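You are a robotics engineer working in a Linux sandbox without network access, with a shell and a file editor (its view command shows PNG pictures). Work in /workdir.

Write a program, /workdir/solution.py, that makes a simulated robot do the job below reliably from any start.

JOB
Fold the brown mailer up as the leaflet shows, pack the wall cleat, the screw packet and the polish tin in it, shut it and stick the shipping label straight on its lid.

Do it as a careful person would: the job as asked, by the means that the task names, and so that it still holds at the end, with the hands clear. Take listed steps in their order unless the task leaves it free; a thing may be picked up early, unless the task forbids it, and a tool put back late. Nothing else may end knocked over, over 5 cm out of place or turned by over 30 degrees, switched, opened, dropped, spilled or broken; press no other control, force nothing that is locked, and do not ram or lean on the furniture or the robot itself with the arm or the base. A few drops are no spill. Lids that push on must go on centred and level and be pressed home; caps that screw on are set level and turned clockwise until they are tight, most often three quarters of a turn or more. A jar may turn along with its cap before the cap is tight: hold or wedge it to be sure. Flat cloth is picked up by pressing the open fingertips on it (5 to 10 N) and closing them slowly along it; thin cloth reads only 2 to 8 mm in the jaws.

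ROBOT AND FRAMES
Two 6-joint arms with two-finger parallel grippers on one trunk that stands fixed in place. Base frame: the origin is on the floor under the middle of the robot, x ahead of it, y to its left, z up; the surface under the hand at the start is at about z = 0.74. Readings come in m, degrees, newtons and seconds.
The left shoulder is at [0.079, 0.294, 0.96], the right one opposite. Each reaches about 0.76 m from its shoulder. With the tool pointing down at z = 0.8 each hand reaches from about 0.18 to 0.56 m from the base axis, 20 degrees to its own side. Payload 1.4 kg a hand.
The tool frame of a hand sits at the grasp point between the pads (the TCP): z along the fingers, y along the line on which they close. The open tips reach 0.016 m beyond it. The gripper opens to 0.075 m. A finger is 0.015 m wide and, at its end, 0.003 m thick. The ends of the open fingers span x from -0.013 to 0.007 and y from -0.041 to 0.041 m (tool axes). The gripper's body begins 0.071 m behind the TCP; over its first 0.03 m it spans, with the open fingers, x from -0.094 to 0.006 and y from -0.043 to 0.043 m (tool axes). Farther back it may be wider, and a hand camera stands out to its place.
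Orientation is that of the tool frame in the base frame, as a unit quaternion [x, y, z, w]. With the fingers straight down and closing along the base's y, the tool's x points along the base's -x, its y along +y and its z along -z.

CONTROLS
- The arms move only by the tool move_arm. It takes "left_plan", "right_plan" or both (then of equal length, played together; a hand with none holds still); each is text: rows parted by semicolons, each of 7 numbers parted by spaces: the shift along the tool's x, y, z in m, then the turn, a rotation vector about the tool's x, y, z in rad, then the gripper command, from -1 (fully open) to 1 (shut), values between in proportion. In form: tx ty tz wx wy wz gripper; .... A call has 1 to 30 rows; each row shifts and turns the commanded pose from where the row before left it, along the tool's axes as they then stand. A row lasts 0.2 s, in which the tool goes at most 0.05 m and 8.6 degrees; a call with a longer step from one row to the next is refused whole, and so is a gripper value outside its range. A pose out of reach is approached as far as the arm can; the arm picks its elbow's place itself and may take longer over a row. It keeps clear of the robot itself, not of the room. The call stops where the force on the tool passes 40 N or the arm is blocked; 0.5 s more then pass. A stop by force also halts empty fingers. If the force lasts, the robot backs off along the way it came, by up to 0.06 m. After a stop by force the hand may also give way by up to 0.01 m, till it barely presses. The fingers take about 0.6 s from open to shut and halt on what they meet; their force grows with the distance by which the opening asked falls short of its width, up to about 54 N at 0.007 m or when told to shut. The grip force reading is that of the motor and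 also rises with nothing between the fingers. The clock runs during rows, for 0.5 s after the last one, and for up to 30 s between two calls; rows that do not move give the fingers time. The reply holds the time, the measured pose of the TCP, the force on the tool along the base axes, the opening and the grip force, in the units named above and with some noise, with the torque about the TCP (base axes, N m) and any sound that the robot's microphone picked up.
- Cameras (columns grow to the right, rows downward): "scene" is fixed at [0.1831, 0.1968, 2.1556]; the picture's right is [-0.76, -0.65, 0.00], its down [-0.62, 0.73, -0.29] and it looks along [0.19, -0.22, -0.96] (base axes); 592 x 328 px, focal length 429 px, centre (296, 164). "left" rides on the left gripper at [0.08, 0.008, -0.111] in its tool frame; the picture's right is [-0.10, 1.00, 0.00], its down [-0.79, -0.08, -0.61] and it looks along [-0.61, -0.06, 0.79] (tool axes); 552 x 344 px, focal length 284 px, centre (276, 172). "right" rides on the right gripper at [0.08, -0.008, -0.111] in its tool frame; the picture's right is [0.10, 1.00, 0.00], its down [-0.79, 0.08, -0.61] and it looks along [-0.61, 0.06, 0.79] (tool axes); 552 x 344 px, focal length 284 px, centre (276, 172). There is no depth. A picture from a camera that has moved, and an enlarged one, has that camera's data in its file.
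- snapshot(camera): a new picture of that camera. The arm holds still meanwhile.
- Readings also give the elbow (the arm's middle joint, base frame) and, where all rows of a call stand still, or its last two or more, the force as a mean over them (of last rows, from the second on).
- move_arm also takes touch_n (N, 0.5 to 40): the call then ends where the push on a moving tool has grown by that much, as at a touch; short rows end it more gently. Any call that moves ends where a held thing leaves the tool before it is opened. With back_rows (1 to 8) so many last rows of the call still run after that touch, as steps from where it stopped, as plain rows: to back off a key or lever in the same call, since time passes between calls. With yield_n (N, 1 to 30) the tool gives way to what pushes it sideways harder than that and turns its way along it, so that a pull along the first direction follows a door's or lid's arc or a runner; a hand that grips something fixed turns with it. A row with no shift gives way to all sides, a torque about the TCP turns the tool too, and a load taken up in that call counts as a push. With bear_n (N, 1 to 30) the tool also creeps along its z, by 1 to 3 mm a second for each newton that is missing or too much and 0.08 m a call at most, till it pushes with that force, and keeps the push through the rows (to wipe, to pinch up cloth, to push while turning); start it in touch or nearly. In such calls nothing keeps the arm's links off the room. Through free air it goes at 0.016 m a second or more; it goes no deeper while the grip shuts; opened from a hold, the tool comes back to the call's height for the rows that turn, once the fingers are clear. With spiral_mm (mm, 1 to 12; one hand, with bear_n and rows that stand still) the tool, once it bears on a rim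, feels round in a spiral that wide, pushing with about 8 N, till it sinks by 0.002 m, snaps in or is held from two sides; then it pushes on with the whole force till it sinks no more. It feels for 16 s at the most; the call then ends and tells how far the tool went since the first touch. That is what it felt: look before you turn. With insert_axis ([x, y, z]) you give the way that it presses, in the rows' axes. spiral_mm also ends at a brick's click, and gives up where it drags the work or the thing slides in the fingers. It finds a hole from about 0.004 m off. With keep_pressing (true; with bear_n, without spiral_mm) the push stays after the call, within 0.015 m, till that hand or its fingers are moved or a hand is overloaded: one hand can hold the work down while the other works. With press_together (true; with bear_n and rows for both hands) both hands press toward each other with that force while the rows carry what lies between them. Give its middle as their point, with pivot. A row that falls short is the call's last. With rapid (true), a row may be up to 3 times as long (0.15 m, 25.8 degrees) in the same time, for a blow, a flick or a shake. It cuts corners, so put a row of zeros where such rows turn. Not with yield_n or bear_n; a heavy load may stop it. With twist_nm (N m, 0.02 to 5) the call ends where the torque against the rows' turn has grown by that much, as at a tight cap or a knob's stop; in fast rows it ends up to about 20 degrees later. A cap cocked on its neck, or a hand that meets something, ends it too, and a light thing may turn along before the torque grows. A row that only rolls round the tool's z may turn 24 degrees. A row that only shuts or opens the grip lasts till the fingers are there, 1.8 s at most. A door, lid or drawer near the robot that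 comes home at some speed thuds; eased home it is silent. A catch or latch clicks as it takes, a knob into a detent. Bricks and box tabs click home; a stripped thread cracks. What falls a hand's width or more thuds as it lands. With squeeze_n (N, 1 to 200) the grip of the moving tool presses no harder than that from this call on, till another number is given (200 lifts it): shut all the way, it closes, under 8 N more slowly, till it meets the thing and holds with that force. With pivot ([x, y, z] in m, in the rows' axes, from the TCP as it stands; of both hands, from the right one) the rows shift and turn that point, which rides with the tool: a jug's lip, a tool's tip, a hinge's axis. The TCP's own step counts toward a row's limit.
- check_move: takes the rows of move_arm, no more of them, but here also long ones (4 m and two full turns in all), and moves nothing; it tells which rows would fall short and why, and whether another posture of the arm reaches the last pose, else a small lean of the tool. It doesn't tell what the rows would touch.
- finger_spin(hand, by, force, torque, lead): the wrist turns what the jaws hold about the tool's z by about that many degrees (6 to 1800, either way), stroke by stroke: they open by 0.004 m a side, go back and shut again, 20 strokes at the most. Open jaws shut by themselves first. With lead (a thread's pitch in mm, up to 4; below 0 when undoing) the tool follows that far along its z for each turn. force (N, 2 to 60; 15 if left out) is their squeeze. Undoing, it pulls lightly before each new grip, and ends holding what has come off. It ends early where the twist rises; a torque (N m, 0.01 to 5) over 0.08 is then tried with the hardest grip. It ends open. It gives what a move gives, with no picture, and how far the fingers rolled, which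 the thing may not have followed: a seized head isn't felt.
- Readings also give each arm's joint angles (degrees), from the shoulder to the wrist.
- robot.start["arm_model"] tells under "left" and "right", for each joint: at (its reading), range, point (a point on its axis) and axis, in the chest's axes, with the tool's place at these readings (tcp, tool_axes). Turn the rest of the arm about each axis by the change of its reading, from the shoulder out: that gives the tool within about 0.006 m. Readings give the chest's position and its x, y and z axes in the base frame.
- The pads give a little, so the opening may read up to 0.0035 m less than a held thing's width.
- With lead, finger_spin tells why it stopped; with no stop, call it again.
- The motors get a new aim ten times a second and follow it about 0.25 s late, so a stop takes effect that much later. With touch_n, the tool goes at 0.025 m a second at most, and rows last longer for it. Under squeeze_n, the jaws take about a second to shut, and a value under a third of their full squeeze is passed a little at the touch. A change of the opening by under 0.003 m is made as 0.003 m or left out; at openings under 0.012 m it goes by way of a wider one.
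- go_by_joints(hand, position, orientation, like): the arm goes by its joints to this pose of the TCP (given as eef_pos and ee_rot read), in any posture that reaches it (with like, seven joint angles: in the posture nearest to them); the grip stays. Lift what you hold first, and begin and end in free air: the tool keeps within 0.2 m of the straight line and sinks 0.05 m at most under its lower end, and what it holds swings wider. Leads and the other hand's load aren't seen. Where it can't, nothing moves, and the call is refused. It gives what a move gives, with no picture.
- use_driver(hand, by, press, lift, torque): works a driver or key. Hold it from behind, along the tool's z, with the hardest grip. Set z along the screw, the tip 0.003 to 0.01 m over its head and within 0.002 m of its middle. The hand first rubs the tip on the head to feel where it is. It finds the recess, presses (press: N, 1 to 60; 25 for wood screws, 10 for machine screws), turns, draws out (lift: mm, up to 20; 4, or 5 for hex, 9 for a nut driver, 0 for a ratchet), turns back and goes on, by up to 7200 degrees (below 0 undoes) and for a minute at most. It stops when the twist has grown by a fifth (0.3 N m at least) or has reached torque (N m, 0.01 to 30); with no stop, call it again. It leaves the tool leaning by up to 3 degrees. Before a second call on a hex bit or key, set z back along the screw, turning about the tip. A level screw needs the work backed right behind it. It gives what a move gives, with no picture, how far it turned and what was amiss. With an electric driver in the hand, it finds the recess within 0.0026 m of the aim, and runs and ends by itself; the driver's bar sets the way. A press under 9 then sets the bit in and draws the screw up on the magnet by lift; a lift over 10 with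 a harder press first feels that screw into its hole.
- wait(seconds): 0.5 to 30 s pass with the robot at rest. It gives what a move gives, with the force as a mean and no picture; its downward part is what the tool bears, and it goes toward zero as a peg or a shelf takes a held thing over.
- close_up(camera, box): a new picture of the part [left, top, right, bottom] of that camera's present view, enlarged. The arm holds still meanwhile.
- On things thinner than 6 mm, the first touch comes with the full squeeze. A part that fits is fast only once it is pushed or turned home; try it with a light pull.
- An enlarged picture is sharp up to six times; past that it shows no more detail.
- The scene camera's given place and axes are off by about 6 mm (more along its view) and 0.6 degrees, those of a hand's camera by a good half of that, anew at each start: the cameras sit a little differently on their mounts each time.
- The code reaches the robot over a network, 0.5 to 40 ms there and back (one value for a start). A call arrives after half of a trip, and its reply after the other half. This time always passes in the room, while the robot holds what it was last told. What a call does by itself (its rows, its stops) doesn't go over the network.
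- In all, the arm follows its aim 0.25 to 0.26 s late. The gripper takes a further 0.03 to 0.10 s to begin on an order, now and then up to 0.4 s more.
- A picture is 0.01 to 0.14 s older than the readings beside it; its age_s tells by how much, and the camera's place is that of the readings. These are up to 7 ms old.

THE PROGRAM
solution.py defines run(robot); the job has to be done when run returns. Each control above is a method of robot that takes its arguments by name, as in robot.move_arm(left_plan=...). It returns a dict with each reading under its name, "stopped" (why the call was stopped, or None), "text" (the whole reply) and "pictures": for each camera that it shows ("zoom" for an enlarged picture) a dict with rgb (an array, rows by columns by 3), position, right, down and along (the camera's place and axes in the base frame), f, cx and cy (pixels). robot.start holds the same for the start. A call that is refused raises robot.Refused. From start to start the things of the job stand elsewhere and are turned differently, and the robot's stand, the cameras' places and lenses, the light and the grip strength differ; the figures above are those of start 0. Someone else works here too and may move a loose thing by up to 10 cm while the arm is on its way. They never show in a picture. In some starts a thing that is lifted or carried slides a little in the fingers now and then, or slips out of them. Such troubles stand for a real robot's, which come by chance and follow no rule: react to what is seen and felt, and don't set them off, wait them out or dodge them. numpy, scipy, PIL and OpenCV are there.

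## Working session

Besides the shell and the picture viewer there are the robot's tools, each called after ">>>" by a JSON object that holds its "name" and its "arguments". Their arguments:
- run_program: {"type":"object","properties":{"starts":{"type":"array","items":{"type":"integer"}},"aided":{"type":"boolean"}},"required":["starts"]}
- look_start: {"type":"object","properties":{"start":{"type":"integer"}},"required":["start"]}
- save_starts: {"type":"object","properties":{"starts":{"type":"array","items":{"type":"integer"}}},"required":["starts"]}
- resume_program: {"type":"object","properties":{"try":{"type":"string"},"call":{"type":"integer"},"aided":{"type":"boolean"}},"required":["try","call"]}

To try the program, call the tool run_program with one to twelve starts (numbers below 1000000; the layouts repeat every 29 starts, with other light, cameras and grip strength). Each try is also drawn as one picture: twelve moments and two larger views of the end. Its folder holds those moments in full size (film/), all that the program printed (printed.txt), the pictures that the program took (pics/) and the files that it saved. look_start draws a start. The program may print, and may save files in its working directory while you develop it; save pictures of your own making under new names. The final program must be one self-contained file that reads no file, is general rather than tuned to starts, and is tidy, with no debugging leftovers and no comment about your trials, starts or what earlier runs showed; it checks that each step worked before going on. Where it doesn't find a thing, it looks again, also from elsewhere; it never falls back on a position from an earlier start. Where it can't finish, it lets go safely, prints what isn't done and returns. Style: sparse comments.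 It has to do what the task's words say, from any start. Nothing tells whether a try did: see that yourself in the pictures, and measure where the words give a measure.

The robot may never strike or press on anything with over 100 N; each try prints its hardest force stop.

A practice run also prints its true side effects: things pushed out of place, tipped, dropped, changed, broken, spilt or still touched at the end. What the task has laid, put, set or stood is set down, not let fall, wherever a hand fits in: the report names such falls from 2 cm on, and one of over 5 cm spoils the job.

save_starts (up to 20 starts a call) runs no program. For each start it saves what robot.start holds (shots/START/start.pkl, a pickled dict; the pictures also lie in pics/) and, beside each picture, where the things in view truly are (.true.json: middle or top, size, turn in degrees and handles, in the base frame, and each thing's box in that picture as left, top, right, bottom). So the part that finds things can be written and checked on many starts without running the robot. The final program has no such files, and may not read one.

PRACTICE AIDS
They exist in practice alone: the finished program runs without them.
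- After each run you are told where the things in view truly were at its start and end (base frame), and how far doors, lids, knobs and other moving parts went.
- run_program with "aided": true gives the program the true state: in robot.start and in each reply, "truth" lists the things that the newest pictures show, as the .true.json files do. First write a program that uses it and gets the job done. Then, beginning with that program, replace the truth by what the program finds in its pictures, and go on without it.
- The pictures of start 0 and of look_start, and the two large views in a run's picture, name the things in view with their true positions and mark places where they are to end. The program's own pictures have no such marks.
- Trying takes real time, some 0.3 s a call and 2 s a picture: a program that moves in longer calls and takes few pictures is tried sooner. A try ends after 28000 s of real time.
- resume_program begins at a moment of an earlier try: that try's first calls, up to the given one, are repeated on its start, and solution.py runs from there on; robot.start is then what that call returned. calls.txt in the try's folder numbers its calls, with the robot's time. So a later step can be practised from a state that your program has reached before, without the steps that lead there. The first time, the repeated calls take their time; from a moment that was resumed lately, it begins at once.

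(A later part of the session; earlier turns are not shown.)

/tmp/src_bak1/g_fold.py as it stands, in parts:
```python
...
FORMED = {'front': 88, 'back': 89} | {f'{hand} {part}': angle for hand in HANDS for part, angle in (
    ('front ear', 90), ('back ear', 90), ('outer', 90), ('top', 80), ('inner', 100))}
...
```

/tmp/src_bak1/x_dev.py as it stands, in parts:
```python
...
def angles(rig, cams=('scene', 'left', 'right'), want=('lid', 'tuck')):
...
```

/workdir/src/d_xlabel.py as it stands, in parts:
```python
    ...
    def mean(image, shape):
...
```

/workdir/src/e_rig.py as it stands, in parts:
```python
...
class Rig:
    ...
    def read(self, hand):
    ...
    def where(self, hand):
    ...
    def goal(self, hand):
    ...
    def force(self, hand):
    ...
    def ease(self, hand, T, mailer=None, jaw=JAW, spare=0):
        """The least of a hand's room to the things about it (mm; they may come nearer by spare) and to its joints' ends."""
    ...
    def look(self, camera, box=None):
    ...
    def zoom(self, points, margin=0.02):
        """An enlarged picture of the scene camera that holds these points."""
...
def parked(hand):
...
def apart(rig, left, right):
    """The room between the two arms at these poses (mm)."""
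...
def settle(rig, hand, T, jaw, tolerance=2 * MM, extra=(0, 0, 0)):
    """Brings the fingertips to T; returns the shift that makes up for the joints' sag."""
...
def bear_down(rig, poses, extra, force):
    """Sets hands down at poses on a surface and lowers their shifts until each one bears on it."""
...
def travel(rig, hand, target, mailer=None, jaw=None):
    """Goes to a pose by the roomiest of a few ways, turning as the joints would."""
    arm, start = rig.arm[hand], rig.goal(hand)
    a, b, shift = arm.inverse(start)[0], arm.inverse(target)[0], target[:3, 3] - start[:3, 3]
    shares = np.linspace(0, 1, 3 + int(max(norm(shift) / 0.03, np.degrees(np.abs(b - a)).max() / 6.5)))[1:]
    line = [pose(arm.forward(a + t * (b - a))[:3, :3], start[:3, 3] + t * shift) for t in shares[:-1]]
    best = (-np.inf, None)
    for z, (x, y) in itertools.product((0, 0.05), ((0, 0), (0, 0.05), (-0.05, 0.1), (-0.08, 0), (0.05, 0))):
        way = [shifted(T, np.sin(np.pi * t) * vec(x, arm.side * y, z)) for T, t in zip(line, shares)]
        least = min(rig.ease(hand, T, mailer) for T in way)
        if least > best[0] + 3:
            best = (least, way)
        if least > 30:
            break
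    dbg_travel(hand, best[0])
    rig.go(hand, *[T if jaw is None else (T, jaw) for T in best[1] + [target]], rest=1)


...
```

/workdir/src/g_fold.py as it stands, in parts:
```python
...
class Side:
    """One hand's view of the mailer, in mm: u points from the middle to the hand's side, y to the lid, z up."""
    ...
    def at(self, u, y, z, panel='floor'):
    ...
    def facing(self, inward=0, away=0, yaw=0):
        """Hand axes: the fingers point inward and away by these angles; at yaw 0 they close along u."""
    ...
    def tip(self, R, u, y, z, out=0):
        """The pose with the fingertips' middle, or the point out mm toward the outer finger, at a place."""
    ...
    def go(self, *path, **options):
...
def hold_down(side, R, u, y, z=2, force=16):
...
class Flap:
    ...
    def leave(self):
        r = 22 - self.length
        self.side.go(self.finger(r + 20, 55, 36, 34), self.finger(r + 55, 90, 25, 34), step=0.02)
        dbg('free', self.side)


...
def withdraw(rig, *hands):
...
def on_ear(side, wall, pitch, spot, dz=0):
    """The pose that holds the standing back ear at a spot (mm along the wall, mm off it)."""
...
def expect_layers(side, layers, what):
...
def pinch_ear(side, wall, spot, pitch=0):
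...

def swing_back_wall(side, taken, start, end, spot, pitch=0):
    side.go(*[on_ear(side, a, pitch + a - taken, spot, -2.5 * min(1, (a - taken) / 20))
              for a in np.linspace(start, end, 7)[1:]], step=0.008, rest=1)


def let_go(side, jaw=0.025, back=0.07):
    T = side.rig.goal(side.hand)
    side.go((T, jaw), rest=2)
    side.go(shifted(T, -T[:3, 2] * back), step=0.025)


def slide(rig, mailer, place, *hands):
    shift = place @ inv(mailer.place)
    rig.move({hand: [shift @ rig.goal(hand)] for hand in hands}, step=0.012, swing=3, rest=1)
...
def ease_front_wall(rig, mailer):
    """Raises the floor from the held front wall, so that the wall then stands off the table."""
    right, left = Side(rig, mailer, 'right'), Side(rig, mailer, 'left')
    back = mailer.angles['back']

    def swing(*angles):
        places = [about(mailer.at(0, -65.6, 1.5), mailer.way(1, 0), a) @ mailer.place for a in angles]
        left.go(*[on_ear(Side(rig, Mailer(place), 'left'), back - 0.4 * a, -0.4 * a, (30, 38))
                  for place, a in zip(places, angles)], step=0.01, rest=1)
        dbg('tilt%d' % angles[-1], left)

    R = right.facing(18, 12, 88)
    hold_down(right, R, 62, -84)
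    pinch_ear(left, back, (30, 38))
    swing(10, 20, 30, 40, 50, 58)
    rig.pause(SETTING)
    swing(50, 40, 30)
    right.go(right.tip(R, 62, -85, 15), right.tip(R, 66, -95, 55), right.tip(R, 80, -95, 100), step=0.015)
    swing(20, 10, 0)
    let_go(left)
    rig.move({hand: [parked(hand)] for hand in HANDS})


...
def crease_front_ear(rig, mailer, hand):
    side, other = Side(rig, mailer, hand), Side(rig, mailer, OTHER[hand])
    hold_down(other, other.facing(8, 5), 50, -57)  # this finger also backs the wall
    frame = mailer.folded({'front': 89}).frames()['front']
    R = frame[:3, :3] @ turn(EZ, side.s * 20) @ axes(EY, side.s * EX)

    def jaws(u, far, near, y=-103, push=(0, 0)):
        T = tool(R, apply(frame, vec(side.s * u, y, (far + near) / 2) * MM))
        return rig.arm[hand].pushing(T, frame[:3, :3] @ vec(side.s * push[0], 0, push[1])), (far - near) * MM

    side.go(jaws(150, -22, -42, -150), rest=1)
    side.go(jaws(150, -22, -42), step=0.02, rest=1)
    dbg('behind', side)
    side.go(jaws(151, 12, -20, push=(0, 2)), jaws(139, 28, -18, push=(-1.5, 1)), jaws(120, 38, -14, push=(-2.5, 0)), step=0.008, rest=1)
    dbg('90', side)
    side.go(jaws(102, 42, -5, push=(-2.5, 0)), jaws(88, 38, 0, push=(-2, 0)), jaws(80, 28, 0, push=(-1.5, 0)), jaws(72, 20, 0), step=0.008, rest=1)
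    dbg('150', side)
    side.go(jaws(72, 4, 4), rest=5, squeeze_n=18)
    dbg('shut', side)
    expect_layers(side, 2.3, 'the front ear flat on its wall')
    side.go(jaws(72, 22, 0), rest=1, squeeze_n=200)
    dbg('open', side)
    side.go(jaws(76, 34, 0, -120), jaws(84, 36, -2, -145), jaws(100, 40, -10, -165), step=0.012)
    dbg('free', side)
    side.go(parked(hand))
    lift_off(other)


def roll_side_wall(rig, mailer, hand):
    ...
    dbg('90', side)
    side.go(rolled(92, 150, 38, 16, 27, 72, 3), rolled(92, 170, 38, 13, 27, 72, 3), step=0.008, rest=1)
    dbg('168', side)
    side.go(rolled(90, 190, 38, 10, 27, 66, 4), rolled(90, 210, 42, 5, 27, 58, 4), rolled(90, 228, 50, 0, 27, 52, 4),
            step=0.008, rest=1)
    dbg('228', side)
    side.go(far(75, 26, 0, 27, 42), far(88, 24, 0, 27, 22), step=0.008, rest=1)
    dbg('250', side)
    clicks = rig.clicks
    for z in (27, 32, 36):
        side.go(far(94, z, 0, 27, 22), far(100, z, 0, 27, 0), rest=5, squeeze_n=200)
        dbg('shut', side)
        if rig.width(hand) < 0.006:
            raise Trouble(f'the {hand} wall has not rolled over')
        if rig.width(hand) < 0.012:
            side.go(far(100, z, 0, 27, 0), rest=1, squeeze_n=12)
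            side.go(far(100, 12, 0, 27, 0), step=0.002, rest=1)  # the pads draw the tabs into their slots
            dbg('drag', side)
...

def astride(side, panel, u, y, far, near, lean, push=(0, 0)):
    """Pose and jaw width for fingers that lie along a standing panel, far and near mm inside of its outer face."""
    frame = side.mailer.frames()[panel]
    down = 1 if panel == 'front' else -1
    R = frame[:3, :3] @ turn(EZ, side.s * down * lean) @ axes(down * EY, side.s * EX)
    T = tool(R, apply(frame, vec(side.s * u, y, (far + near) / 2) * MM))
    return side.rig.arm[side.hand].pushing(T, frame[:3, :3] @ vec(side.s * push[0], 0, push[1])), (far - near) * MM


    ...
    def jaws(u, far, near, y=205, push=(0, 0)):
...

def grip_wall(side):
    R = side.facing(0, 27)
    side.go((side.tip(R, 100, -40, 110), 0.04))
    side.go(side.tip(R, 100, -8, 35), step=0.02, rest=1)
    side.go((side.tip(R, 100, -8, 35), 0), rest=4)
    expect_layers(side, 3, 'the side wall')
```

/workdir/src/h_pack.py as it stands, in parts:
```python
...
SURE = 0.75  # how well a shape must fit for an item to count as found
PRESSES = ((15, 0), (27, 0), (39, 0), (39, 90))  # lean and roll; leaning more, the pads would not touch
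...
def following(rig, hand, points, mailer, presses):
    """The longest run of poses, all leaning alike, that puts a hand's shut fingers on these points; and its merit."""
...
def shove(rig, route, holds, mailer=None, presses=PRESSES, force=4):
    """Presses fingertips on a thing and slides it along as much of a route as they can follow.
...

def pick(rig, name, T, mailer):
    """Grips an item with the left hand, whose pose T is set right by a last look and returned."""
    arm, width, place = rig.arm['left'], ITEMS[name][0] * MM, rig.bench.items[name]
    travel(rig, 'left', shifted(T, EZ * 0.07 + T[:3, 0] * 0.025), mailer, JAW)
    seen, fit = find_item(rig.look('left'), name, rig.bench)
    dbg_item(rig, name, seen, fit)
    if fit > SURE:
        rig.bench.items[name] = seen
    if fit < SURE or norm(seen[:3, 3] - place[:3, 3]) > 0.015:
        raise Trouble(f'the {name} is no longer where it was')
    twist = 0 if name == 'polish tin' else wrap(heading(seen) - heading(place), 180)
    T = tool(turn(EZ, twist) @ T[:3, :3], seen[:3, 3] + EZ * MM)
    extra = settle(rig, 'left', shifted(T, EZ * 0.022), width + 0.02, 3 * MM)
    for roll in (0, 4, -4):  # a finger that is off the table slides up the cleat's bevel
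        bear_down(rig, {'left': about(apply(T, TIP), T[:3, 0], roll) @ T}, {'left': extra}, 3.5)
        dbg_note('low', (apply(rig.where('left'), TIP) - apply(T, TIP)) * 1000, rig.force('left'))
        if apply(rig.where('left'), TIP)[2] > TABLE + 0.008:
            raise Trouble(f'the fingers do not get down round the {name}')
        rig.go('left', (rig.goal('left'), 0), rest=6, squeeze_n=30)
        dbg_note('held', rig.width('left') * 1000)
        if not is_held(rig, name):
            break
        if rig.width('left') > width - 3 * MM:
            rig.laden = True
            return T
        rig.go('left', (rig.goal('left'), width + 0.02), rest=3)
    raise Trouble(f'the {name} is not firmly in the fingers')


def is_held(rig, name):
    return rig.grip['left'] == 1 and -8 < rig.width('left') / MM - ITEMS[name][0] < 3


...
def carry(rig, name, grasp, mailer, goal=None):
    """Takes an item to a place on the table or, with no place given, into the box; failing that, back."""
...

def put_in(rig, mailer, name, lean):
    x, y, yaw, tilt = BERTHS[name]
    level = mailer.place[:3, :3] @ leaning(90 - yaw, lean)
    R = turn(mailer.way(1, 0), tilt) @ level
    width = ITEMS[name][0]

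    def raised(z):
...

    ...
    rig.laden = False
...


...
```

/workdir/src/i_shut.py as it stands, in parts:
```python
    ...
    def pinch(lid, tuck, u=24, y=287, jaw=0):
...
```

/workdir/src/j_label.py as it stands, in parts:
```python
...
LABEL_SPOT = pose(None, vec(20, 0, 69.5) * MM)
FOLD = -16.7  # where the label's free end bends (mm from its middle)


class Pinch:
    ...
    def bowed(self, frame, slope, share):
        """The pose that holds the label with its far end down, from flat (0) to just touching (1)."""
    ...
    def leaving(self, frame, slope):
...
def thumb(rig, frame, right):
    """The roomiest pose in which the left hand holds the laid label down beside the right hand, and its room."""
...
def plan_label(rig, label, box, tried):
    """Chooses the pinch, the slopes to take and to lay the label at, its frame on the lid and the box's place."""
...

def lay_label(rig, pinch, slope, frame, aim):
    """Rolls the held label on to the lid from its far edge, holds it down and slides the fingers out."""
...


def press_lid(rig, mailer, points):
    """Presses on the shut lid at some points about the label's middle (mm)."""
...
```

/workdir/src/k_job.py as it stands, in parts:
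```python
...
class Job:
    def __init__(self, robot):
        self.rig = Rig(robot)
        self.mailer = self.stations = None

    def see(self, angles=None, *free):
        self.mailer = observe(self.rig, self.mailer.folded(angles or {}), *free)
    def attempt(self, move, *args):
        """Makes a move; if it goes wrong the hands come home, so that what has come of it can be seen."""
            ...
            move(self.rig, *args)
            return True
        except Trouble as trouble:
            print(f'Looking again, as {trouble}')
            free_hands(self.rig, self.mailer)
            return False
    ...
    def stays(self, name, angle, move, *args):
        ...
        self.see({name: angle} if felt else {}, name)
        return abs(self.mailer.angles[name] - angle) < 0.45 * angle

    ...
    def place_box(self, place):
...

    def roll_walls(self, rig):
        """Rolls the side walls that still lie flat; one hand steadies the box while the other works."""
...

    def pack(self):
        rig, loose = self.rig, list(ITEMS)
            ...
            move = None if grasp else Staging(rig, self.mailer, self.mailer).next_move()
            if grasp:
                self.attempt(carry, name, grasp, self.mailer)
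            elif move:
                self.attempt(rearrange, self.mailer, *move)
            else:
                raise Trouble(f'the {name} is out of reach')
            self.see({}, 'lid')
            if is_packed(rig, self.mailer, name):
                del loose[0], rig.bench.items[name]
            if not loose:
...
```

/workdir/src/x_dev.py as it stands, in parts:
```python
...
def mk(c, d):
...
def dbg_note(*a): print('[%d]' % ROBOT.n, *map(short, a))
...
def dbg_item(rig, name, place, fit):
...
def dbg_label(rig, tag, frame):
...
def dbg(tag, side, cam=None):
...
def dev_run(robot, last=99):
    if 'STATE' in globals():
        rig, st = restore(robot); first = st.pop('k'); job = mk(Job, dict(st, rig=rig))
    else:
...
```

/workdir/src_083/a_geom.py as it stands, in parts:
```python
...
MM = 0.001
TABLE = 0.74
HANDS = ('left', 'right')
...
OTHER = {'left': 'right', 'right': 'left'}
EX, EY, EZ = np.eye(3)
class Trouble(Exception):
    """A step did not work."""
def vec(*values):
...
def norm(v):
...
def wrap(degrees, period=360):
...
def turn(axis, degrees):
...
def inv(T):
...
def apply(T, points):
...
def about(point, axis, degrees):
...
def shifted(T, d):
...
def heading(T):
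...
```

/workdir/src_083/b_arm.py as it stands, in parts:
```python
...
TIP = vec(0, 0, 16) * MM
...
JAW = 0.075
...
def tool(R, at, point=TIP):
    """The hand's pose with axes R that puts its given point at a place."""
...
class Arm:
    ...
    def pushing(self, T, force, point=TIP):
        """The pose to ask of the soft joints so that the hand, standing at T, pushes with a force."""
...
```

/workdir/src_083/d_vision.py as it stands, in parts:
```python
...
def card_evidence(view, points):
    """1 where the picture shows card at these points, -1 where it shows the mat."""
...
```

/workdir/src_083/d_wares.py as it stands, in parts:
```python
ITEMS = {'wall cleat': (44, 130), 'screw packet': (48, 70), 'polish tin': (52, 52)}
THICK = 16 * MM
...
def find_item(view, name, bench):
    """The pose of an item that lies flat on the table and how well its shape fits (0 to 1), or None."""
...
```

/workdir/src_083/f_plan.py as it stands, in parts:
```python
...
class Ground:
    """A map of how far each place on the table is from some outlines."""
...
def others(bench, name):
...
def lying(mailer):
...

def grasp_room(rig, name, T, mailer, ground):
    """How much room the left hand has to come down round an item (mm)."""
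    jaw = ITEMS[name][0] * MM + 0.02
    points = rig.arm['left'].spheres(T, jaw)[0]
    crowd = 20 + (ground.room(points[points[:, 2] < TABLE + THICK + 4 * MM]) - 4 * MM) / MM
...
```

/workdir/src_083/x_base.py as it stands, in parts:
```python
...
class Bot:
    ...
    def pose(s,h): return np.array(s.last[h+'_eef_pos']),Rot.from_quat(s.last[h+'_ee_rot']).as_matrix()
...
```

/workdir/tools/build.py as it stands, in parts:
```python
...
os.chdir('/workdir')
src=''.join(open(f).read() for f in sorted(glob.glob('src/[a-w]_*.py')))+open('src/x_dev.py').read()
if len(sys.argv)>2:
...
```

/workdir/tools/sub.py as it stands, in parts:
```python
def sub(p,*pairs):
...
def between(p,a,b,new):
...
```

```bash
cd /workdir && cat tools/sub.py tools/reach.py src/x3.py && grep -h -E '\] low|\] held [0-9]' runs/087_start*/log.txt | grep low | awk '{$1="";print}' | head -70 | cut -c1-70 | paste - - 
```

```text
def sub(p,*pairs):
    p='/workdir/src/'+p; s=open(p).read()
    for a,b in pairs:
        assert s.count(a)==1,(p,a,s.count(a)); s=s.replace(a,b)
    open(p,'w').write(s)
def between(p,a,b,new):
    p='/workdir/src/'+p; s=open(p).read(); i=s.index(a); j=s.index(b,i) if b else len(s)
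    open(p,'w').write(s[:i]+new+s[j:])
exec(open('/workdir/tools/lib.py').read())
expect_layers=lambda *a:None
class Quick(Dry):
    def play(s,tracks,**o):
        s.n+=1
        for k in range(max(map(len,tracks.values()))):
            for h,t in tracks.items():
                s.aim[h]=t[k][0]; r=s.arm[h].room(t[k][0])
                if r<s.worst.get(h,(99,))[0]:
                    q=np.degrees(s.arm[h].inverse(t[k][0])[0]); lim=np.degrees(s.arm[h].limits); d=np.r_[q-lim[:,0],lim[:,1]-q]; j=int(d.argmin())
                    s.worst[h]=(r,s.n,('-+'[j//6]+str(j%6)) if abs(d[j]-r)<0.01 else 'far')
        s.clicks+=1
D=Quick(); D.clicks=0
def dry(f):
    D.aim={h:parked(h) for h in HANDS}; D.grip=dict.fromkeys(HANDS,-1.0); D.worst={}; D.n=0; f(D)
    return ' '.join('%s%3.0f@%-2d%-3s'%(h[0],*D.worst[h]) for h in HANDS if h in D.worst)
EARS={'left back ear':90,'right back ear':90}
UP=EARS|{'back':45,'front':85}
LIDDED=FORMED|{'left wing':93,'right wing':93}
F=Dry(quiet=True); F.clicks=0
_p=Dry.play
def _play2(s,tracks,**o):
    before=dict(s.worst); _p(s,tracks,**o); s.clicks=getattr(s,'clicks',0)+1
    for k,v in s.worst.items():
        if v!=before.get(k): s.at[k]=s.n
Dry.play=_play2
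def full(f,m=None,skip=(),lim=26):
    F.aim={h:parked(h) for h in HANDS}; F.grip=dict.fromkeys(HANDS,-1.0); F.worst={}; F.at={}; F.n=0; F.m=m; F.skip=skip; f(F)
    return ' '.join('%s=%.0f@%d'%(k,v,F.at[k]) for k,v in F.worst.items() if v<(12.5 if 'room' in k else lim))
Flap.beyond=lambda s:-3
def run(robot):
    global CAMS
    job = Job(Counter(robot)); rig = job.rig
    try:
        job.look_round()
        save('1', rig, k=1, **{n: v for n, v in vars(job).items() if n != 'rig'})
        label = locate_label(rig, job.mailer)
        pinch, take, lay, spot, place = plan_label(rig, label, job.stations.shutting)
        dbg_note('plan', pinch.roll, pinch.lean, take, lay, heading(spot), place[:2, 3] * 1000, heading(place))
        CAMS = ('right',)
        take_label(rig, label, pinch, take)
        dbg_label(rig, 'taken', label)
        aim = aim_label(rig, pinch, lay, place @ spot)
        builtins.print('RESULT', take, aim is not None, pinch.depth)
    except Exception as e:
        print(traceback.format_exc()[-900:])
        builtins.print('FAILED', ROBOT.n, repr(e)[:200])
 low [ 0. 0.5 -0.9] [-2.7 -0.4 8.8]	 low [ 0.5 0. -0.4] [2.5 1.1 9.4]
 low [-3.2 1.3 -2.4] [-4.9 -0.9 6.6]	 low [-0.5 0.8 -3. ] [0. 0.1 5.3]
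 low [-0.8 -0.4 -1.6] [1.3 0.9 8.4]	 low [-0.1 -1.2 0.5] [-0.1 -0.9 8.6]
 low [-1. -0.4 -2.1] [-2.8 -0.4 5.9]	 low [-2.8 1. -0.4] [-1.8 -0.1 6.1]
 low [-0.3 -0. -2.6] [ 1.3 -0.1 5.4]	 low [-1.2 0.9 -0.6] [2. 0.2 8. ]
 low [-1.4 1.2 -2.2] [-0.2 0.4 6.4]	 low [-0.4 1.3 -1. ] [-1.4 -0.4 5.3]
 low [ 0. -0.2 -2.2] [-2.4 0.1 7.6]	 low [-0.9 -0.1 -1.6] [-1. 0. 7.4]
 low [-2.4 -1.7 -1.7] [-1.7 -0.5 5.1]	 low [-1.3 0.1 -0.9] [-2.8 -0.6 5. ]
 low [-0. -2.2 -1. ] [ 2.9 -0. 8.7]	 low [-2.5 1.3 -3.4] [ 2.7 -1.8 5.1]
 low [-0.6 0.6 -1.6] [ 1.9 -2.1 8.4]	 low [-2.5 1.2 -1.2] [-5. 1.9 8. ]
 low [-1.5 0.5 -0.9] [-2. -0.8 10.7]	 low [-1.5 -0.1 -3.5] [-4.2 0.5 6.4]
 low [ 0.3 -0.2 -1.3] [-6.7 2. 7.6]	 low [-7.9 2. 7. ] [-0.7 -4.9 38.9]
 low [-1.8 -0.7 -1.8] [-3. 0.8 5.3]	 low [-3.6 3.2 9.8] [ 1.7 -3.3 25.2]
 low [-1.7 1. -2. ] [-3.5 0.5 6.2]	 low [ 1.4 0.9 -1.9] [ 4. -0.6 7.4]
 low [ 0.8 2.1 -2.1] [-1.3 0.2 6. ]	 low [-2. -0.1 -2.9] [-1. 0.1 5.2]
 low [-0.5 0.5 -0.4] [-2.1 -0.6 9. ]	 low [-0.5 0.3 -0.7] [-1.8 -0.2 9.1]
 low [ 1.3 -0.3 -0.9] [-0.6 0.4 9. ]	 low [-0.2 -0.3 -2.5] [-3.8 -0.7 7.5]
 low [-1.4 -1.3 -0.7] [ 0. 0.7 20.3]	 low [ 0.9 2.5 -4.1] [-0.6 -0.2 6.6]
 low [-1.6 0.8 -2.7] [-0.1 -0.6 5. ]	 low [-0.5 0.4 -0.6] [ 3.3 -0.2 7.5]
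 low [-2.9 -0.4 -2.1] [0.8 0.1 7.3]	 low [ 1.8 -0.7 -2.2] [-3.3 -0. 5.6]
 low [ 0.7 -1. -3.3] [ 3.6 -0.8 9.5]	 low [-2. 0.4 0.8] [-0.9 -1.5 10.7]
 low [-2.3 0.3 -1. ] [-7.3 0.6 7. ]	 low [-1. -0.5 -1.6] [-1.3 0.6 7.3]
 low [-2.1 0.6 -1.9] [ 5.8 -1. 6.9]	 low [-1.9 -0.6 -1.4] [-3.8 -0.8 5.2]
 low [-1.5 -0.7 -1.9] [-1.2 0.8 8.6]	 low [-0.8 0.3 0.8] [-1.2 0.3 5.7]
 low [-0.6 0.6 -1.3] [-5.2 -0.5 7.6]	
```

```bash
cd /workdir && grep -h HEARD runs/08[0-9]_*/log.txt | sed 's/.*HEARD//' | sort | uniq -c; awk '/^CK 8/{f=1} f' runs/087_start14/log.txt | grep -v '^ *File\|^    ' | cut -c1-220 | tail -48; cat src/d_xlabel.py | sed -n 1,107p
```

```text
     32  heard: click, click
[470] plan 90 -40 75 45 0.00 [430.   -2.1] -70.0
[478] shove 7 7 [-0.8  0.5 -0.3] [-7.1  3.5 18.3] 39 [ 1.9 -0.8 -0. ] [-0.7  0.  -0.2] [-2.4 -2.3  7.7] 39 [1.1 1.3 0.3]
[479]   end [ 9.5 -0.7  1.6] [-2.  -0.3  4.6] [10.2 -2.3  2.8] [-3.8 -2.4  1.8] [430.   -2.1] -70.0
[485] seen [413.5  -5.4] -86.6 0.47 | None back=91 front=89 Linner=99 Lwing=92 Louter=90 Ltop=80 lid=88 Rinner=98 Rwing=92 Router=90 Rtop=81 tuck=92
[492] shove 5 5 [-0.5 -0.  -0.2] [-4.7  2.4 13.7] 39 [ 2.2 -0.4  0.4] [-2.8 -2.2 -0.9] [-3.6 -2.1  9.2] 39 [0. 0. 0.]
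[493]   end [-1.9 -5.7  0.6] [-0.6  5.8  6.9] [9.  1.7 2.3] [-4.1 -1.8  1. ] [430.   -2.1] -70.0
[499] seen [419.9  -5.5] -79.5 0.42 | (420 -5 -80 0) back=91 front=89 Linner=98 Lwing=92 Louter=90 Ltop=81 lid=91 Rinner=98 Rwing=92 Router=90 Rtop=81 tuck=89
[508] shove 4 4 [-0.1 -0.7 -0.1] [-5.7  3.8 10.6] 39 [ 1.7 -1.4 -0.7] [-0.1  1.1 -0.6] [-3.2 -1.6  8.2] 39 [ 3.3  1.8 -0.1]
[509]   end [-0.5 -2.9 -0.1] [2.9 3.6 8.1] [5.2 0.9 0.7] [-7.5 -3.1  5.6] [430.   -2.1] -70.0
[515] seen [424.6  -3.2] -73.0 0.43 | (425 -3 -73 0) front=89 Lfe=90 Linner=98 Lwing=92 Louter=90 Ltop=81 lid=91 Rinner=98 Rwing=92 Router=90 Rtop=81 tuck=89
[517] press [ -3.1 -37.6  69.1] [ 0.1 -0.3 13.5]
[523] seen [424.5  -3.1] -72.9 0.40 | (425 -3 -73 0) back=91 front=89 Linner=98 Lwing=92 Louter=90 Ltop=81 lid=91 Rinner=98 Rwing=92 Router=90 Rtop=81 tuck=89
[526] label 1.00 [ 244.8 -391.4  815. ] [ 244.9 -391.6  814.9] -107.9 [ 6.2 13.2] [0.248, -0.387, 0.815]
[526] plan 90 -40 75 45 0.00 [424.5  -3.1] -72.9
[530] ready [-28.2 -22.1   0.4] [-1.7 -1.9  2.1] 75.0 None
[533] pinched [-28.9 -17.1  17.1] [ 0.6 -0.7  1.1] 0.00 None
[538] seen [424.5  -3.2] -72.9 0.39 | (425 -3 -73 0) back=91 front=89 Linner=98 Lwing=92 Louter=90 Ltop=81 lid=91 Rinner=98 Rwing=92 Router=90 Rtop=81 tuck=89
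[543] in hand 0.01 [ 0.  -6.9 -0. ] [ 0.2 -0.   0.3]
[544] in hand 0.00 [0. 0. 0.] [0. 0. 0.]
[547] label 0.95 [ 244.9 -391.6  815. ] [ 244.3 -391.4  814.9] -107.9 [ 7.8 12. ] [0.248, -0.387, 0.815]
[551] label 1.00 [ 244.9 -391.6  815. ] [ 244.1 -391.4  814.8] -108.0 [ 8.9 14.8] [0.248, -0.387, 0.815]
[551] plan 90 -40 70 45 0.00 [424.5  -3.2] -72.9
Looking again, as a pose was out of reach
[561] label 1.00 [ 244.1 -391.4  815. ] [ 244.8 -391.6  814.9] -108.0 [ 5.9 15.5] [0.248, -0.387, 0.815]
[561] plan 90 -40 75 45 0.00 [424.5  -3.2] -72.9
[565] ready [-28.3 -23.   -0.1] [-1.   0.4  2.6] 74.4 None
[568] pinched [-29.3 -18.6  15.7] [ 2.8  0.7 -0.5] 0.00 None
[573] seen [424.5  -3.2] -72.9 0.39 | (425 -3 -73 0) back=91 front=89 Linner=98 Lwing=92 Louter=90 Ltop=81 lid=91 Rinner=98 Rwing=92 Router=90 Rtop=81 tuck=89
[578] in hand 0.38 [ -3.9 -14.6  -0. ] [ 5.8  0.  -1.8]
[579] in hand 0.00 [0. 0. 0.] [0. 0. 0.]
[582] label 0.33 [ 244.7 -391.7  815. ] [ 262.5 -411.7  814.7] -105.7 [ 1.2 -2.4] [0.207, -0.394, 0.913]
[587] laid [-25.4 -25.8  23.9] [-0.2  0.   8.2] 0.00 None
Looking again, as a pose was out of reach
[597] press [-13.6  30.5  70.5] [ 1.  -0.6 14.6]
[599] press [19.7 31.7 70.7] [-1.7  1.8 11.8]
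[601] press [52.9 33.4 70.9] [-1.1  1.6 13.6]
[603] press [47.7 -1.8 70.1] [-1.9  2.6 14. ]
[605] press [17.1 -2.8 69.9] [ 0.6 -0.9 14.1]
[607] press [-12.7  -3.1  69.3] [-3.1  2.3 11.7]
[609] press [-14.8 -39.4  69. ] [-2.3  2.7 11.5]
[611] press [ 19.6 -36.8  69.8] [ 1.3 -0.8 11.1]
[613] press [ 49.5 -37.   69.4] [-2.4  3.  10.9]
[619] seen [424.7  -3.1] -73.0 0.38 | (425 -2 -73 0) front=89 Linner=98 Lwing=92 Louter=90 Ltop=81 lid=91 Rfe=90 Rinner=98 Rwing=92 Router=90 Rtop=81 tuck=89
[620] stuck 0.20 [  2.2 -16.7   0. ] [-0.  -0.   0.2]
Traceback (most recent call last):
<run_path>.Trouble: the label does not lie straight on the lid

(425 -2 -73 0) front=89 Linner=98 Lwing=92 Louter=90 Ltop=81 lid=91 Rfe=90 Rinner=98 Rwing=92 Router=90 Rtop=81 tuck=89


LABEL = vec(92, 100) * MM
FEEDER = vec((-60, -31), (60, -31), (60, 91), (-60, 91)) * MM
FEEDER_TOP = TABLE + 0.075


def rectangle(size):
    return vec((-1, -1), (1, -1), (1, 1), (-1, 1)) * size / 2


def unprinted(view, at):
    """The picture's brightness with fine print at this place wiped out."""
    width = 2 * int(4 * MM * view.f / norm(at - view.T[:3, 3])) + 3
    return cv2.morphologyEx(view.light, cv2.MORPH_CLOSE, np.ones((width, width), np.uint8))


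def find_label(view, bench):
    """Best match for a white, printed label on a dark feeder on the mat: its pose, with y into the feeder."""
    step, half = 3 * MM, 46
    low = vec(bench.front, bench.right) - half * step
    pixels = view.project(grid(low, vec(bench.back, (bench.left + bench.right) / 2) + half * step, step, FEEDER_TOP))
    light = np.log(view.sample(view.light, pixels, 60) + 10).astype(np.float32)
    white = cv2.morphologyEx(light, cv2.MORPH_CLOSE, np.ones((5, 5), np.uint8))
    green = view.sample(view.green, pixels, 0) > 0.06
    grey = ~green & (view.sample(view.warm, pixels, 1) < 0.09)

    def mean(image, shape):
        return cv2.matchTemplate(np.float32(image), shape / shape.sum(), cv2.TM_CCORR)

    best = (-np.inf, None)
    for yaw in range(-134, -45, 4):
        label, body, both, around = (stencil(outlines, yaw, step, half) for outlines in (
            [rectangle(LABEL - 0.006)], [FEEDER * 0.95], [rectangle(LABEL + 0.008)], [FEEDER * 1.25]))
        rest = body * (1 - both)
        match = ((mean(white, label) - mean(white, rest)) * np.minimum(mean(white - light, label) / 0.08, 1)
                 * mean(grey, label) * mean(grey, rest) ** 2 * mean(green, around * (1 - body) * (1 - both)))
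        _, score, _, spot = cv2.minMaxLoc(match)
        if score > best[0]:
            best = (score, pose(turn(EZ, yaw), (*(low + (vec(*spot) + half) * step), FEEDER_TOP)))
    return best[1]


def fit_label(views, start, sd, spans=(8, 4, 2, 1.5)):
    """Fits a flat label's pose to its edges (spans in mm); also the share of the edges that fit."""
    corners = flat(rectangle(LABEL))
    points = np.concatenate([np.linspace(a, b, 22)[1:-1] for a, b in zip(corners, np.roll(corners, -1, 0))])
    out = np.repeat([-EY, EX, EY, -EX], 20, 0)
    images = [unprinted(view, start[:3, 3]) for view in views]
    x = np.zeros(6)
    for span in spans:
        T, found = start @ nudge(x * sd), []
        for view, image in zip(views, images):
            s = np.arange(-span - 1, span + 1.01, 0.25)
            line = view.sample(image, view.project(apply(T, points[:, None] + s[:, None] * MM * out[:, None])))
            drop = np.nan_to_num(line[:, :-8] - line[:, 8:]).clip(0)
            peak = (drop * (drop > 0.7 * drop.max(1)[:, None])) ** 2
            offset = peak @ s[4:-4] / (peak.sum(1) + 1e-9)
            ok = drop.max(1) > 0.1 * np.nan_to_num(line).max(1) + 1
            found.append((view, view.rays(view.project(apply(T, points + offset[:, None] * MM * out)))[ok], ok))

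        def misfit(x):
            back, r = inv(start @ nudge(x * sd)), []
            for view, rays, ok in found:
                eye, d = apply(back, view.T[:3, 3]), rays @ back[:3, :3].T
                r.append(((eye - d * eye[2] / d[:, 2:] - points[ok]) * out[ok]).sum(1) / MM)
            return np.concatenate(r)

        x = least_squares(lambda x: np.r_[misfit(x) / (0.2 * span), x], x, loss='cauchy').x
    return start @ nudge(x * sd), (np.abs(misfit(x)) < 1.2).sum() / len(points) / len(views)


class Bench:
    """The free part of the table, up to the leaflet's foot, and the label on its feeder."""

    def __init__(self, views):
        step, low = 5 * MM, vec(0.1, -0.95)
        ground = grid(low, (1.15, 0.75), step, TABLE)
        mat, paper = np.zeros(ground.shape[:2], bool), np.ones(ground.shape[:2], bool)
        for view in views:
            pixels = view.project(ground)
            mat |= view.sample(view.green, pixels, 0) > 0.07
            paper &= (view.sample(view.light, pixels, 0) > 1.35 * MAT.mean()) & (view.sample(view.warm, pixels, 1) < 0.08)
        mat = cv2.morphologyEx(np.uint8(mat), cv2.MORPH_OPEN, np.ones((3, 3), np.uint8))
        x, y = ground[..., 0], ground[..., 1]
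        mat &= np.abs(y - (y * mat).sum() / (mat.sum() + 1)) < 0.65
        xs, ys = x[0, mat.sum(0) > 15], y[mat.sum(1) > 15, 0]
        if len(xs) < 50 or len(ys) < 50:
            raise Trouble('the table is not to be seen')
        self.front, self.right, self.left = xs[0], ys[0], ys[-1]
        paper &= (x > self.front + 0.35) & (x < xs[-1]) & (y > self.right + 0.02) & (y < self.left - 0.02)
        count, parts, stats, _ = cv2.connectedComponentsWithStats(np.uint8(paper))
        self.back = x[parts == 1 + stats[1:, cv2.CC_STAT_AREA].argmax()].min() if count > 1 else xs[-1]
        self.label, self.items, self.sightings = None, {}, {}

    def holds(self, place):
        return self.front - 0.02 < place[0, 3] < self.back + 0.2 and self.right < place[1, 3] < self.left + 0.02

    def clearance(self, centres, radii):
        """The least room between spheres and the feeder, the leaflet and what stands on either side of the table."""
        x, y, z = centres.T
        rooms = [self.back + 0.35 * (z - TABLE) - x, y - self.right + 0.025,
                 np.max([self.left + 0.05 - y, self.front - 0.02 - x, z - np.where(x > 0.55, 1.0, 0.89)], 0)]
        if self.label is not None:
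            p = apply(inv(self.label), centres)
            rooms.append(np.hypot(distance_to(FEEDER, p[:, :2]), p[:, 2].clip(0)))
        return (np.min(rooms, 0) - radii).min()
```

```bash
cd /workdir && cp -r src src_087 && cat > /tmp/e1.py <<'EOF'
exec(open('tools/sub.py').read())
# A
sub('g_fold.py',
("jaws(139, 28, -18, push=(-1.5, 1)), jaws(120, 38, -14, push=(-2.5, 0)), step=0.008, rest=1)\n    dbg('90', side)\n    side.go(jaws(102, 42, -5, push=(-2.5, 0)), jaws(88, 38, 0, push=(-2, 0))",
 "jaws(139, 28, -22, push=(-1.5, 1)), jaws(120, 38, -22, push=(-2.5, 0)), step=0.008, rest=1)\n    dbg('90', side)\n    side.go(jaws(102, 42, -14, push=(-2.5, 0)), jaws(88, 38, -4, push=(-2, 0))"),
("jaws(84, 36, -2, -145), jaws(100, 40, -10, -165)", "jaws(90, 36, -2, -145), jaws(120, 40, -10, -165)"),
# D
("hold_down(right, R, 62, -84)", "hold_down(right, R, 62, -84, z=5)"),
)
# B
between('g_fold.py', "def swing_back_wall(", "def let_go(", '''def swing_back_wall(side, taken, start, end, spot, pitch=0):
    """Swings the wall by its ear, which was taken at some angle; the hand rises where it bears too hard."""
    def held(wall, rise):
        return on_ear(side, wall, pitch + wall - taken, spot, rise - 2.5 * np.clip((wall - taken) / 20, 0, 1))

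    rise = (side.rig.goal(side.hand) - held(start, 0))[2, 3] / MM
    for leg in np.array_split(np.linspace(start, end, 9)[1:], 1 + int(max(end - start, 0) / 14)):
        side.go(*[held(wall, rise) for wall in leg], step=0.008, rest=1)
        rise += max(side.rig.force(side.hand)[2] - 14, 0) / 4
        dbg('swing%d' % leg[-1], side)


''')
# E
between('g_fold.py', "    clicks = rig.clicks\n    for z in (27, 32, 36):", "def astride(", '''

def latch_wall(side, clicks):
    """Squeezes a rolled wall and draws its inner layer down until the tabs click home; keeps hold of it."""
    rig, R = side.rig, side.facing(0, 27)
    for z, squeeze in ((27, 12), (32, 12), (36, 15), (32, 18), (36, 18), (28, 18), (36, 18)):
        side.go((side.tip(R, 99, -8, z), 0.022), step=0.008, rest=1)
        side.go((side.tip(R, 105, -8, z), 0.022), (side.tip(R, 100, -8, z), 0), rest=5, squeeze_n=200)
        dbg('shut', side)
        if rig.width(side.hand) < 0.006:
            raise Trouble(f'the {side.hand} wall has not rolled over')
        if rig.width(side.hand) < 0.012:
            side.go(side.tip(R, 100, -8, z), rest=1, squeeze_n=squeeze)
            side.go(side.tip(R, 100, -8, 11), step=0.002, rest=1)
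            dbg('drag', side)
        if rig.clicks > clicks:
            side.go(shifted(rig.where(side.hand), EZ * MM), rest=2, squeeze_n=200)
            return
        side.go((rig.goal(side.hand), 0.022), rest=2)
    raise Trouble(f'the tabs of the {side.hand} wall do not click home')


def is_rolled(side):
    """Whether the table shows where a side wall would lie."""
    points = np.array([side.at(u, y, 10) for u in (140, 152, 164) for y in (-40, -15, 10)])
    return card_evidence(side.rig.zoom(points, 0.1), points).mean() < 0


''')
between('g_fold.py', "def grip_wall(", None, '''def straddle_wall(side):
    R = side.facing(0, 27)
    side.go((side.tip(R, 100, -40, 110), 0.04))
    side.go(side.tip(R, 100, -8, 35), step=0.02, rest=1)


def grip_wall(side):
    straddle_wall(side)
    side.go((side.rig.goal(side.hand), 0), rest=4)
    expect_layers(side, 3, 'the side wall')
''')
# C, E, J
sub('k_job.py', ("return abs(self.mailer.angles[name] - angle) < 0.45 * angle", "return 0.72 < self.mailer.angles[name] / angle < 1.45"))
between('k_job.py', "    def roll_walls(", "    def pack(", '''    def side(self, hand):
        return Side(self.rig, self.mailer, hand)

    def hold_back_upright(self):
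        """The side wall latches only over an ear that stands square."""
        side, taken = self.side('right'), self.mailer.angles['back']
        pitch, asked, missing = max(taken - 48, 0), taken, 90.5 - taken
        pinch_ear(side, taken, (30, 38), pitch)
        for _ in range(3):
            swing_back_wall(side, taken, asked, asked + missing, (30, 38), pitch)
            self.see({'back': 88}, 'back')
            asked, missing = asked + missing, np.clip(88.5 - self.mailer.angles['back'], -4, 4)
            if abs(missing) < 1.5:
                break

    def roll_wall(self, hand):
        clicks = self.rig.clicks
        if self.mailer.angles[f'{hand} outer']:
            straddle_wall(self.side(hand))
        else:
            roll_side_wall(self.rig, self.mailer, hand)
        latch_wall(self.side(hand), clicks)
        self.latched.append(hand)
        self.mailer.angles |= {name: angle for name, angle in FORMED.items() if name.startswith(hand)}
        let_go(self.side(OTHER[hand]))
        withdraw(self.rig, OTHER[hand])

    def roll_walls(self, rig):
        """Rolls the side walls that are not latched yet; one hand steadies the box while the other works."""
        if self.latched:
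            grip_wall(self.side('left'))
        else:
            self.hold_back_upright()
            self.roll_wall('left')
        slide(rig, self.mailer, self.stations.last_wall, 'left')
        self.see({'back': 89, 'front': 88})
        self.roll_wall('right')
        slide(rig, self.mailer, self.stations.packing, 'right')
        let_go(self.side('right'), 0.04, 0.085)
        rig.go('right', parked('right'))

    def fold_sides(self):
        for _ in range(5):
            self.attempt(self.roll_walls)
            if len(self.latched) == 2:
                self.see(FORMED, 'lid')
                return self.place_box(self.stations.packing)
            hand = HANDS[len(self.latched)]
            self.see()
            rolled = is_rolled(self.side(hand))
            wall = {f'{hand} {part}': FORMED[f'{hand} {part}'] * rolled for part in ('outer', 'top', 'inner')}
            self.see(wall | {'back': 86 if rolled or self.latched else 45}, 'back')
        raise Trouble('the side walls do not get rolled in')

''')
sub('k_job.py', ("        self.mailer = self.stations = None\n", "        self.mailer = self.stations = None\n        self.latched = []\n"))
# F, G
between('h_pack.py', "def pick(", "def is_held(", '''def look_closely(rig, name, T, mailer):
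    """Looks at an item from above a pose of the left hand, and tells whether it showed."""
    place = rig.bench.items[name]
    travel(rig, 'left', shifted(T, EZ * 0.07 + T[:3, 0] * 0.025), mailer, JAW)
    seen, fit = find_item(rig.look('left'), name, rig.bench)
    dbg_item(rig, name, seen, fit)
    if fit > SURE:
        rig.bench.items[name] = seen
        if norm(seen[:3, 3] - place[:3, 3]) > 0.015:
            raise Trouble(f'the {name} is no longer where it was')
    return fit > SURE


def lower_round(rig, name, T, jaw):
    """Brings the open fingers down round an item, stepping aside where one lands on it; returns their shift from T."""
    extra = settle(rig, 'left', shifted(T, EZ * 0.022), jaw, 3 * MM)
    for _ in range(3):
        for height in (12, 7, 3):
            rig.go('left', shifted(T, extra + EZ * height * MM), step=0.006, rest=2)
            dbg_note('  lower', height, (apply(rig.where('left'), TIP) - apply(T, TIP)) * 1000, rig.force('left'), np.cross(T[:3, 1], EZ) @ rig.reply['left_ft_torque'])
            if rig.force('left')[2] > 12:
                break
        else:
            return extra
        blocked = np.sign(np.cross(T[:3, 1], EZ) @ rig.reply['left_ft_torque'])
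        rig.go('left', shifted(T, extra + EZ * 0.022), step=0.01)
        extra = extra + T[:3, 1] * blocked * 6 * MM
        rig.go('left', shifted(T, extra + EZ * 0.022), rest=1)
    raise Trouble(f'the fingers do not get down round the {name}')


def pick(rig, name, T, mailer):
    """Grips an item with the left hand, whose pose T is set right by a last look and returned."""
    width, before = ITEMS[name][0] * MM, rig.bench.items[name]
    if not look_closely(rig, name, T, mailer):
        raise Trouble(f'the {name} does not show from close by')
    place, ground = rig.bench.items[name], Ground(others(rig.bench, name) + lying(mailer))
    twist = 0 if name == 'polish tin' else wrap(heading(place) - heading(before), 180)
    T = tool(turn(EZ, twist) @ T[:3, :3], place[:3, 3] + EZ * MM)
    jaw = min(width + next((play for play in (0.03, 0.025) if grasp_room(rig, name, T, mailer, ground, play) > 20), 0.02), JAW)
    extra = lower_round(rig, name, T, jaw)
    for roll in (0, 4, -4):  # a finger that is off the table slides up the cleat's bevel
        bear_down(rig, {'left': about(apply(T, TIP), T[:3, 0], roll) @ T}, {'left': extra}, 3.5)
        dbg_note('low', (apply(rig.where('left'), TIP) - apply(T, TIP)) * 1000, rig.force('left'))
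        if apply(rig.where('left'), TIP)[2] > TABLE + 0.006:
            raise Trouble(f'the fingers do not get down round the {name}')
        rig.go('left', (rig.goal('left'), 0), rest=6, squeeze_n=30)
        dbg_note('held', rig.width('left') * 1000)
        if not is_held(rig, name):
            break
        if rig.width('left') > width - 3 * MM:
            rig.laden = True
            return T
        rig.go('left', (rig.goal('left'), jaw), rest=3)
    raise Trouble(f'the {name} is not firmly in the fingers')


''')
between('h_pack.py', "    if grasp:\n        carry(rig, name, grasp, mailer, goal)", "def put_in(", '''    if grasp:
        return carry(rig, name, grasp, mailer, goal)
    for T in following(rig, 'left', [rig.bench.items[name][:3, 3] + EZ * THICK], mailer, PRESSES)[0]:
        look_closely(rig, name, T, mailer)
    route = [shifted(rig.bench.items[name], shift) for shift in [np.zeros(3)] + goal]
    shove(rig, route, [{'left': vec(0, share * ITEMS[name][1] * MM, THICK)} for share in (0, -0.3, 0.3)], mailer)


''')
sub('f_plan.py', ("def grasp_room(rig, name, T, mailer, ground):", "def grasp_room(rig, name, T, mailer, ground, play=0.02):"),
    ("jaw = ITEMS[name][0] * MM + 0.02\n", "jaw = ITEMS[name][0] * MM + play\n"))
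# H
sub('e_rig.py', ("    best = (-np.inf, None)\n    for z, (x, y) in itertools.product((0, 0.05)", "    other, best = {OTHER[hand]: rig.goal(OTHER[hand])}, (-np.inf, None)\n    for z, (x, y) in itertools.product((0, 0.05)"),
    ("least = min(rig.ease(hand, T, mailer) for T in way)", "least = min(min(rig.ease(hand, T, mailer), apart(rig, **other, **{hand: T})) for T in way)"))
# I
between('j_label.py', "def lay_label(", "def press_lid(", '''def hold_label(rig, frame):
    """Sets the left hand's fingertips on the laid part of the label; tells whether they got there."""
    T, _ = thumb(rig, frame, rig.where('right'))
    for above in (EZ * 0.02 - T[:3, 2] * 0.04, EZ * 0.02 + EY * 0.07):
        try:
            travel(rig, 'left', shifted(T, above), None, 0)
            rig.go('left', shifted(T, EZ * 0.012), step=0.015)
            rig.go('left', rig.arm['left'].pushing(T, -EZ * 6), step=0.005, rest=3)
            return True
        except Trouble as trouble:
            dbg_note('thumb failed', trouble)
            rig.go('left', shifted(rig.where('left'), EY * 0.06 + EZ * 0.02), step=0.02)
    return False


def lay_label(rig, pinch, slope, frame, aim):
    """Rolls the held label on to the lid from its far edge, holds it down and slides the fingers out."""
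    aim = aim @ pose(None, -EY * CREEP)
    travel(rig, 'right', shifted(pinch.bowed(aim, slope, 1), EZ * 0.025))
    extra = settle(rig, 'right', shifted(pinch.bowed(aim, slope, 1), EZ * 0.012), 0, MM)
    rig.go('right', *[shifted(pinch.bowed(aim, slope, share), extra) for share in np.linspace(1, 0, 7)], step=0.004, rest=1)
    dbg_label(rig, 'laid', frame)
    hold_label(rig, frame)
    dbg_note('thumb', apply(inv(frame), apply(rig.where('left'), TIP)) * 1000, rig.force('left'))
    rig.go('right', (rig.goal('right'), 0.008), rest=3)
    rig.go('right', *[shifted(T, extra) for T in pinch.leaving(aim, slope)], step=0.004, rest=1)
    dbg_label(rig, 'left', frame)
    rig.go('left', shifted(rig.where('left'), EZ * 0.03), step=0.01)
    travel(rig, 'right', parked('right'), None, JAW)


''')
sub('j_label.py', ("FOLD = -16.7  # where the label's free end bends (mm from its middle)\n", "FOLD = -16.7  # where the label's free end bends (mm from its middle)\nCREEP = 6 * MM  # how far the label's edge slides on before it sticks\n"),
   ('''; tells whether they got there."""''', '''."""'''), ("            return True\n        except Trouble as trouble:\n            dbg_note('thumb failed'", "            return\n        except Trouble as trouble:\n            dbg_note('thumb failed'"), ("step=0.02)\n    return False\n", "step=0.02)\n"))
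sub('x3.py', ("plan_label(rig, label, job.stations.shutting)", "plan_label(rig, label, job.stations.shutting, [])"))
sub('x_dev.py', ("job = mk(Job, dict(st, rig=rig))", "job = mk(Job, dict(dict(latched=[]), **st, rig=rig))"))
EOF
python3 /tmp/e1.py && sed -n '/^def roll_side_wall/,/^def astride/p' src/g_fold.py | tail -48; python3 tools/build.py src/x1.py; cat /tmp/r1.py | head -30
```

```text
        side.go(far(231, 10, 32, 10), step=0.01, rest=1)
        dbg('under', side)
        if side.outward() < 236.5:
            break
    other.go(level, swing=2, rest=1)

    def rolled(outer, inner, d, lean, away, jaw, force=2):
        return far(*spot(outer, inner, d), lean, away, jaw, force * vec(-sind(inner), min(cosd(inner), 0)))

    side.go(far(218, 28, 32, 12, push=(-1, 0)), rolled(35, 60, 48, 32, 16, 20), rolled(55, 80, 42, 32, 20, 40),
            rolled(75, 102, 38, 28, 25, 60), rolled(92, 125, 38, 22, 27, 72), step=0.008, rest=1)
    dbg('90', side)
    side.go(rolled(92, 150, 38, 16, 27, 72, 3), rolled(92, 170, 38, 13, 27, 72, 3), step=0.008, rest=1)
    dbg('168', side)
    side.go(rolled(90, 190, 38, 10, 27, 66, 4), rolled(90, 210, 42, 5, 27, 58, 4), rolled(90, 228, 50, 0, 27, 52, 4),
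            step=0.008, rest=1)
    dbg('228', side)
    side.go(far(75, 26, 0, 27, 42), far(88, 24, 0, 27, 22), step=0.008, rest=1)
    dbg('250', side)


def latch_wall(side, clicks):
    """Squeezes a rolled wall and draws its inner layer down until the tabs click home; keeps hold of it."""
    rig, R = side.rig, side.facing(0, 27)
    for z, squeeze in ((27, 12), (32, 12), (36, 15), (32, 18), (36, 18), (28, 18), (36, 18)):
        side.go((side.tip(R, 99, -8, z), 0.022), step=0.008, rest=1)
        side.go((side.tip(R, 105, -8, z), 0.022), (side.tip(R, 100, -8, z), 0), rest=5, squeeze_n=200)
        dbg('shut', side)
        if rig.width(side.hand) < 0.006:
            raise Trouble(f'the {side.hand} wall has not rolled over')
        if rig.width(side.hand) < 0.012:
            side.go(side.tip(R, 100, -8, z), rest=1, squeeze_n=squeeze)
            side.go(side.tip(R, 100, -8, 11), step=0.002, rest=1)
            dbg('drag', side)
        if rig.clicks > clicks:
            side.go(shifted(rig.where(side.hand), EZ * MM), rest=2, squeeze_n=200)
            return
        side.go((rig.goal(side.hand), 0.022), rest=2)
    raise Trouble(f'the tabs of the {side.hand} wall do not click home')


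def is_rolled(side):
    """Whether the table shows where a side wall would lie."""
    points = np.array([side.at(u, y, 10) for u in (140, 152, 164) for y in (-40, -15, 10)])
    return card_evidence(side.rig.zoom(points, 0.1), points).mean() < 0


def astride(side, panel, u, y, far, near, lean, push=(0, 0)):
exec(open('/workdir/tools/reach.py').read())
for x,y in ((0.378,0),(0.366,0),(0.372,0.06),(0.378,-0.06),(0.39,-0.12)):
    m=Mailer(on_table(x,y,-90),EARS|{'back':43,'lid':-10})
    print(x,y,'ease',full(lambda D: ease_front_wall(D,m),None),'|',dry(lambda D: ease_front_wall(D,m)))
    print('   crease0',full(lambda D: crease_front_wall(D,m,0),m,('front','left front ear','right front ear','floor')),'|',dry(lambda D: crease_front_wall(D,m,0)))
    print('   crease9',full(lambda D: crease_front_wall(D,m,9),m,('front','left front ear','right front ear','floor')),'|',dry(lambda D: crease_front_wall(D,m,9)))
    m=Mailer(m.place,UP)
    for h in HANDS: print('   ear',h,full(lambda D: crease_front_ear(D,m,h),m,('left front ear','right front ear','floor')),'|',dry(lambda D: crease_front_ear(D,m,h)))
```

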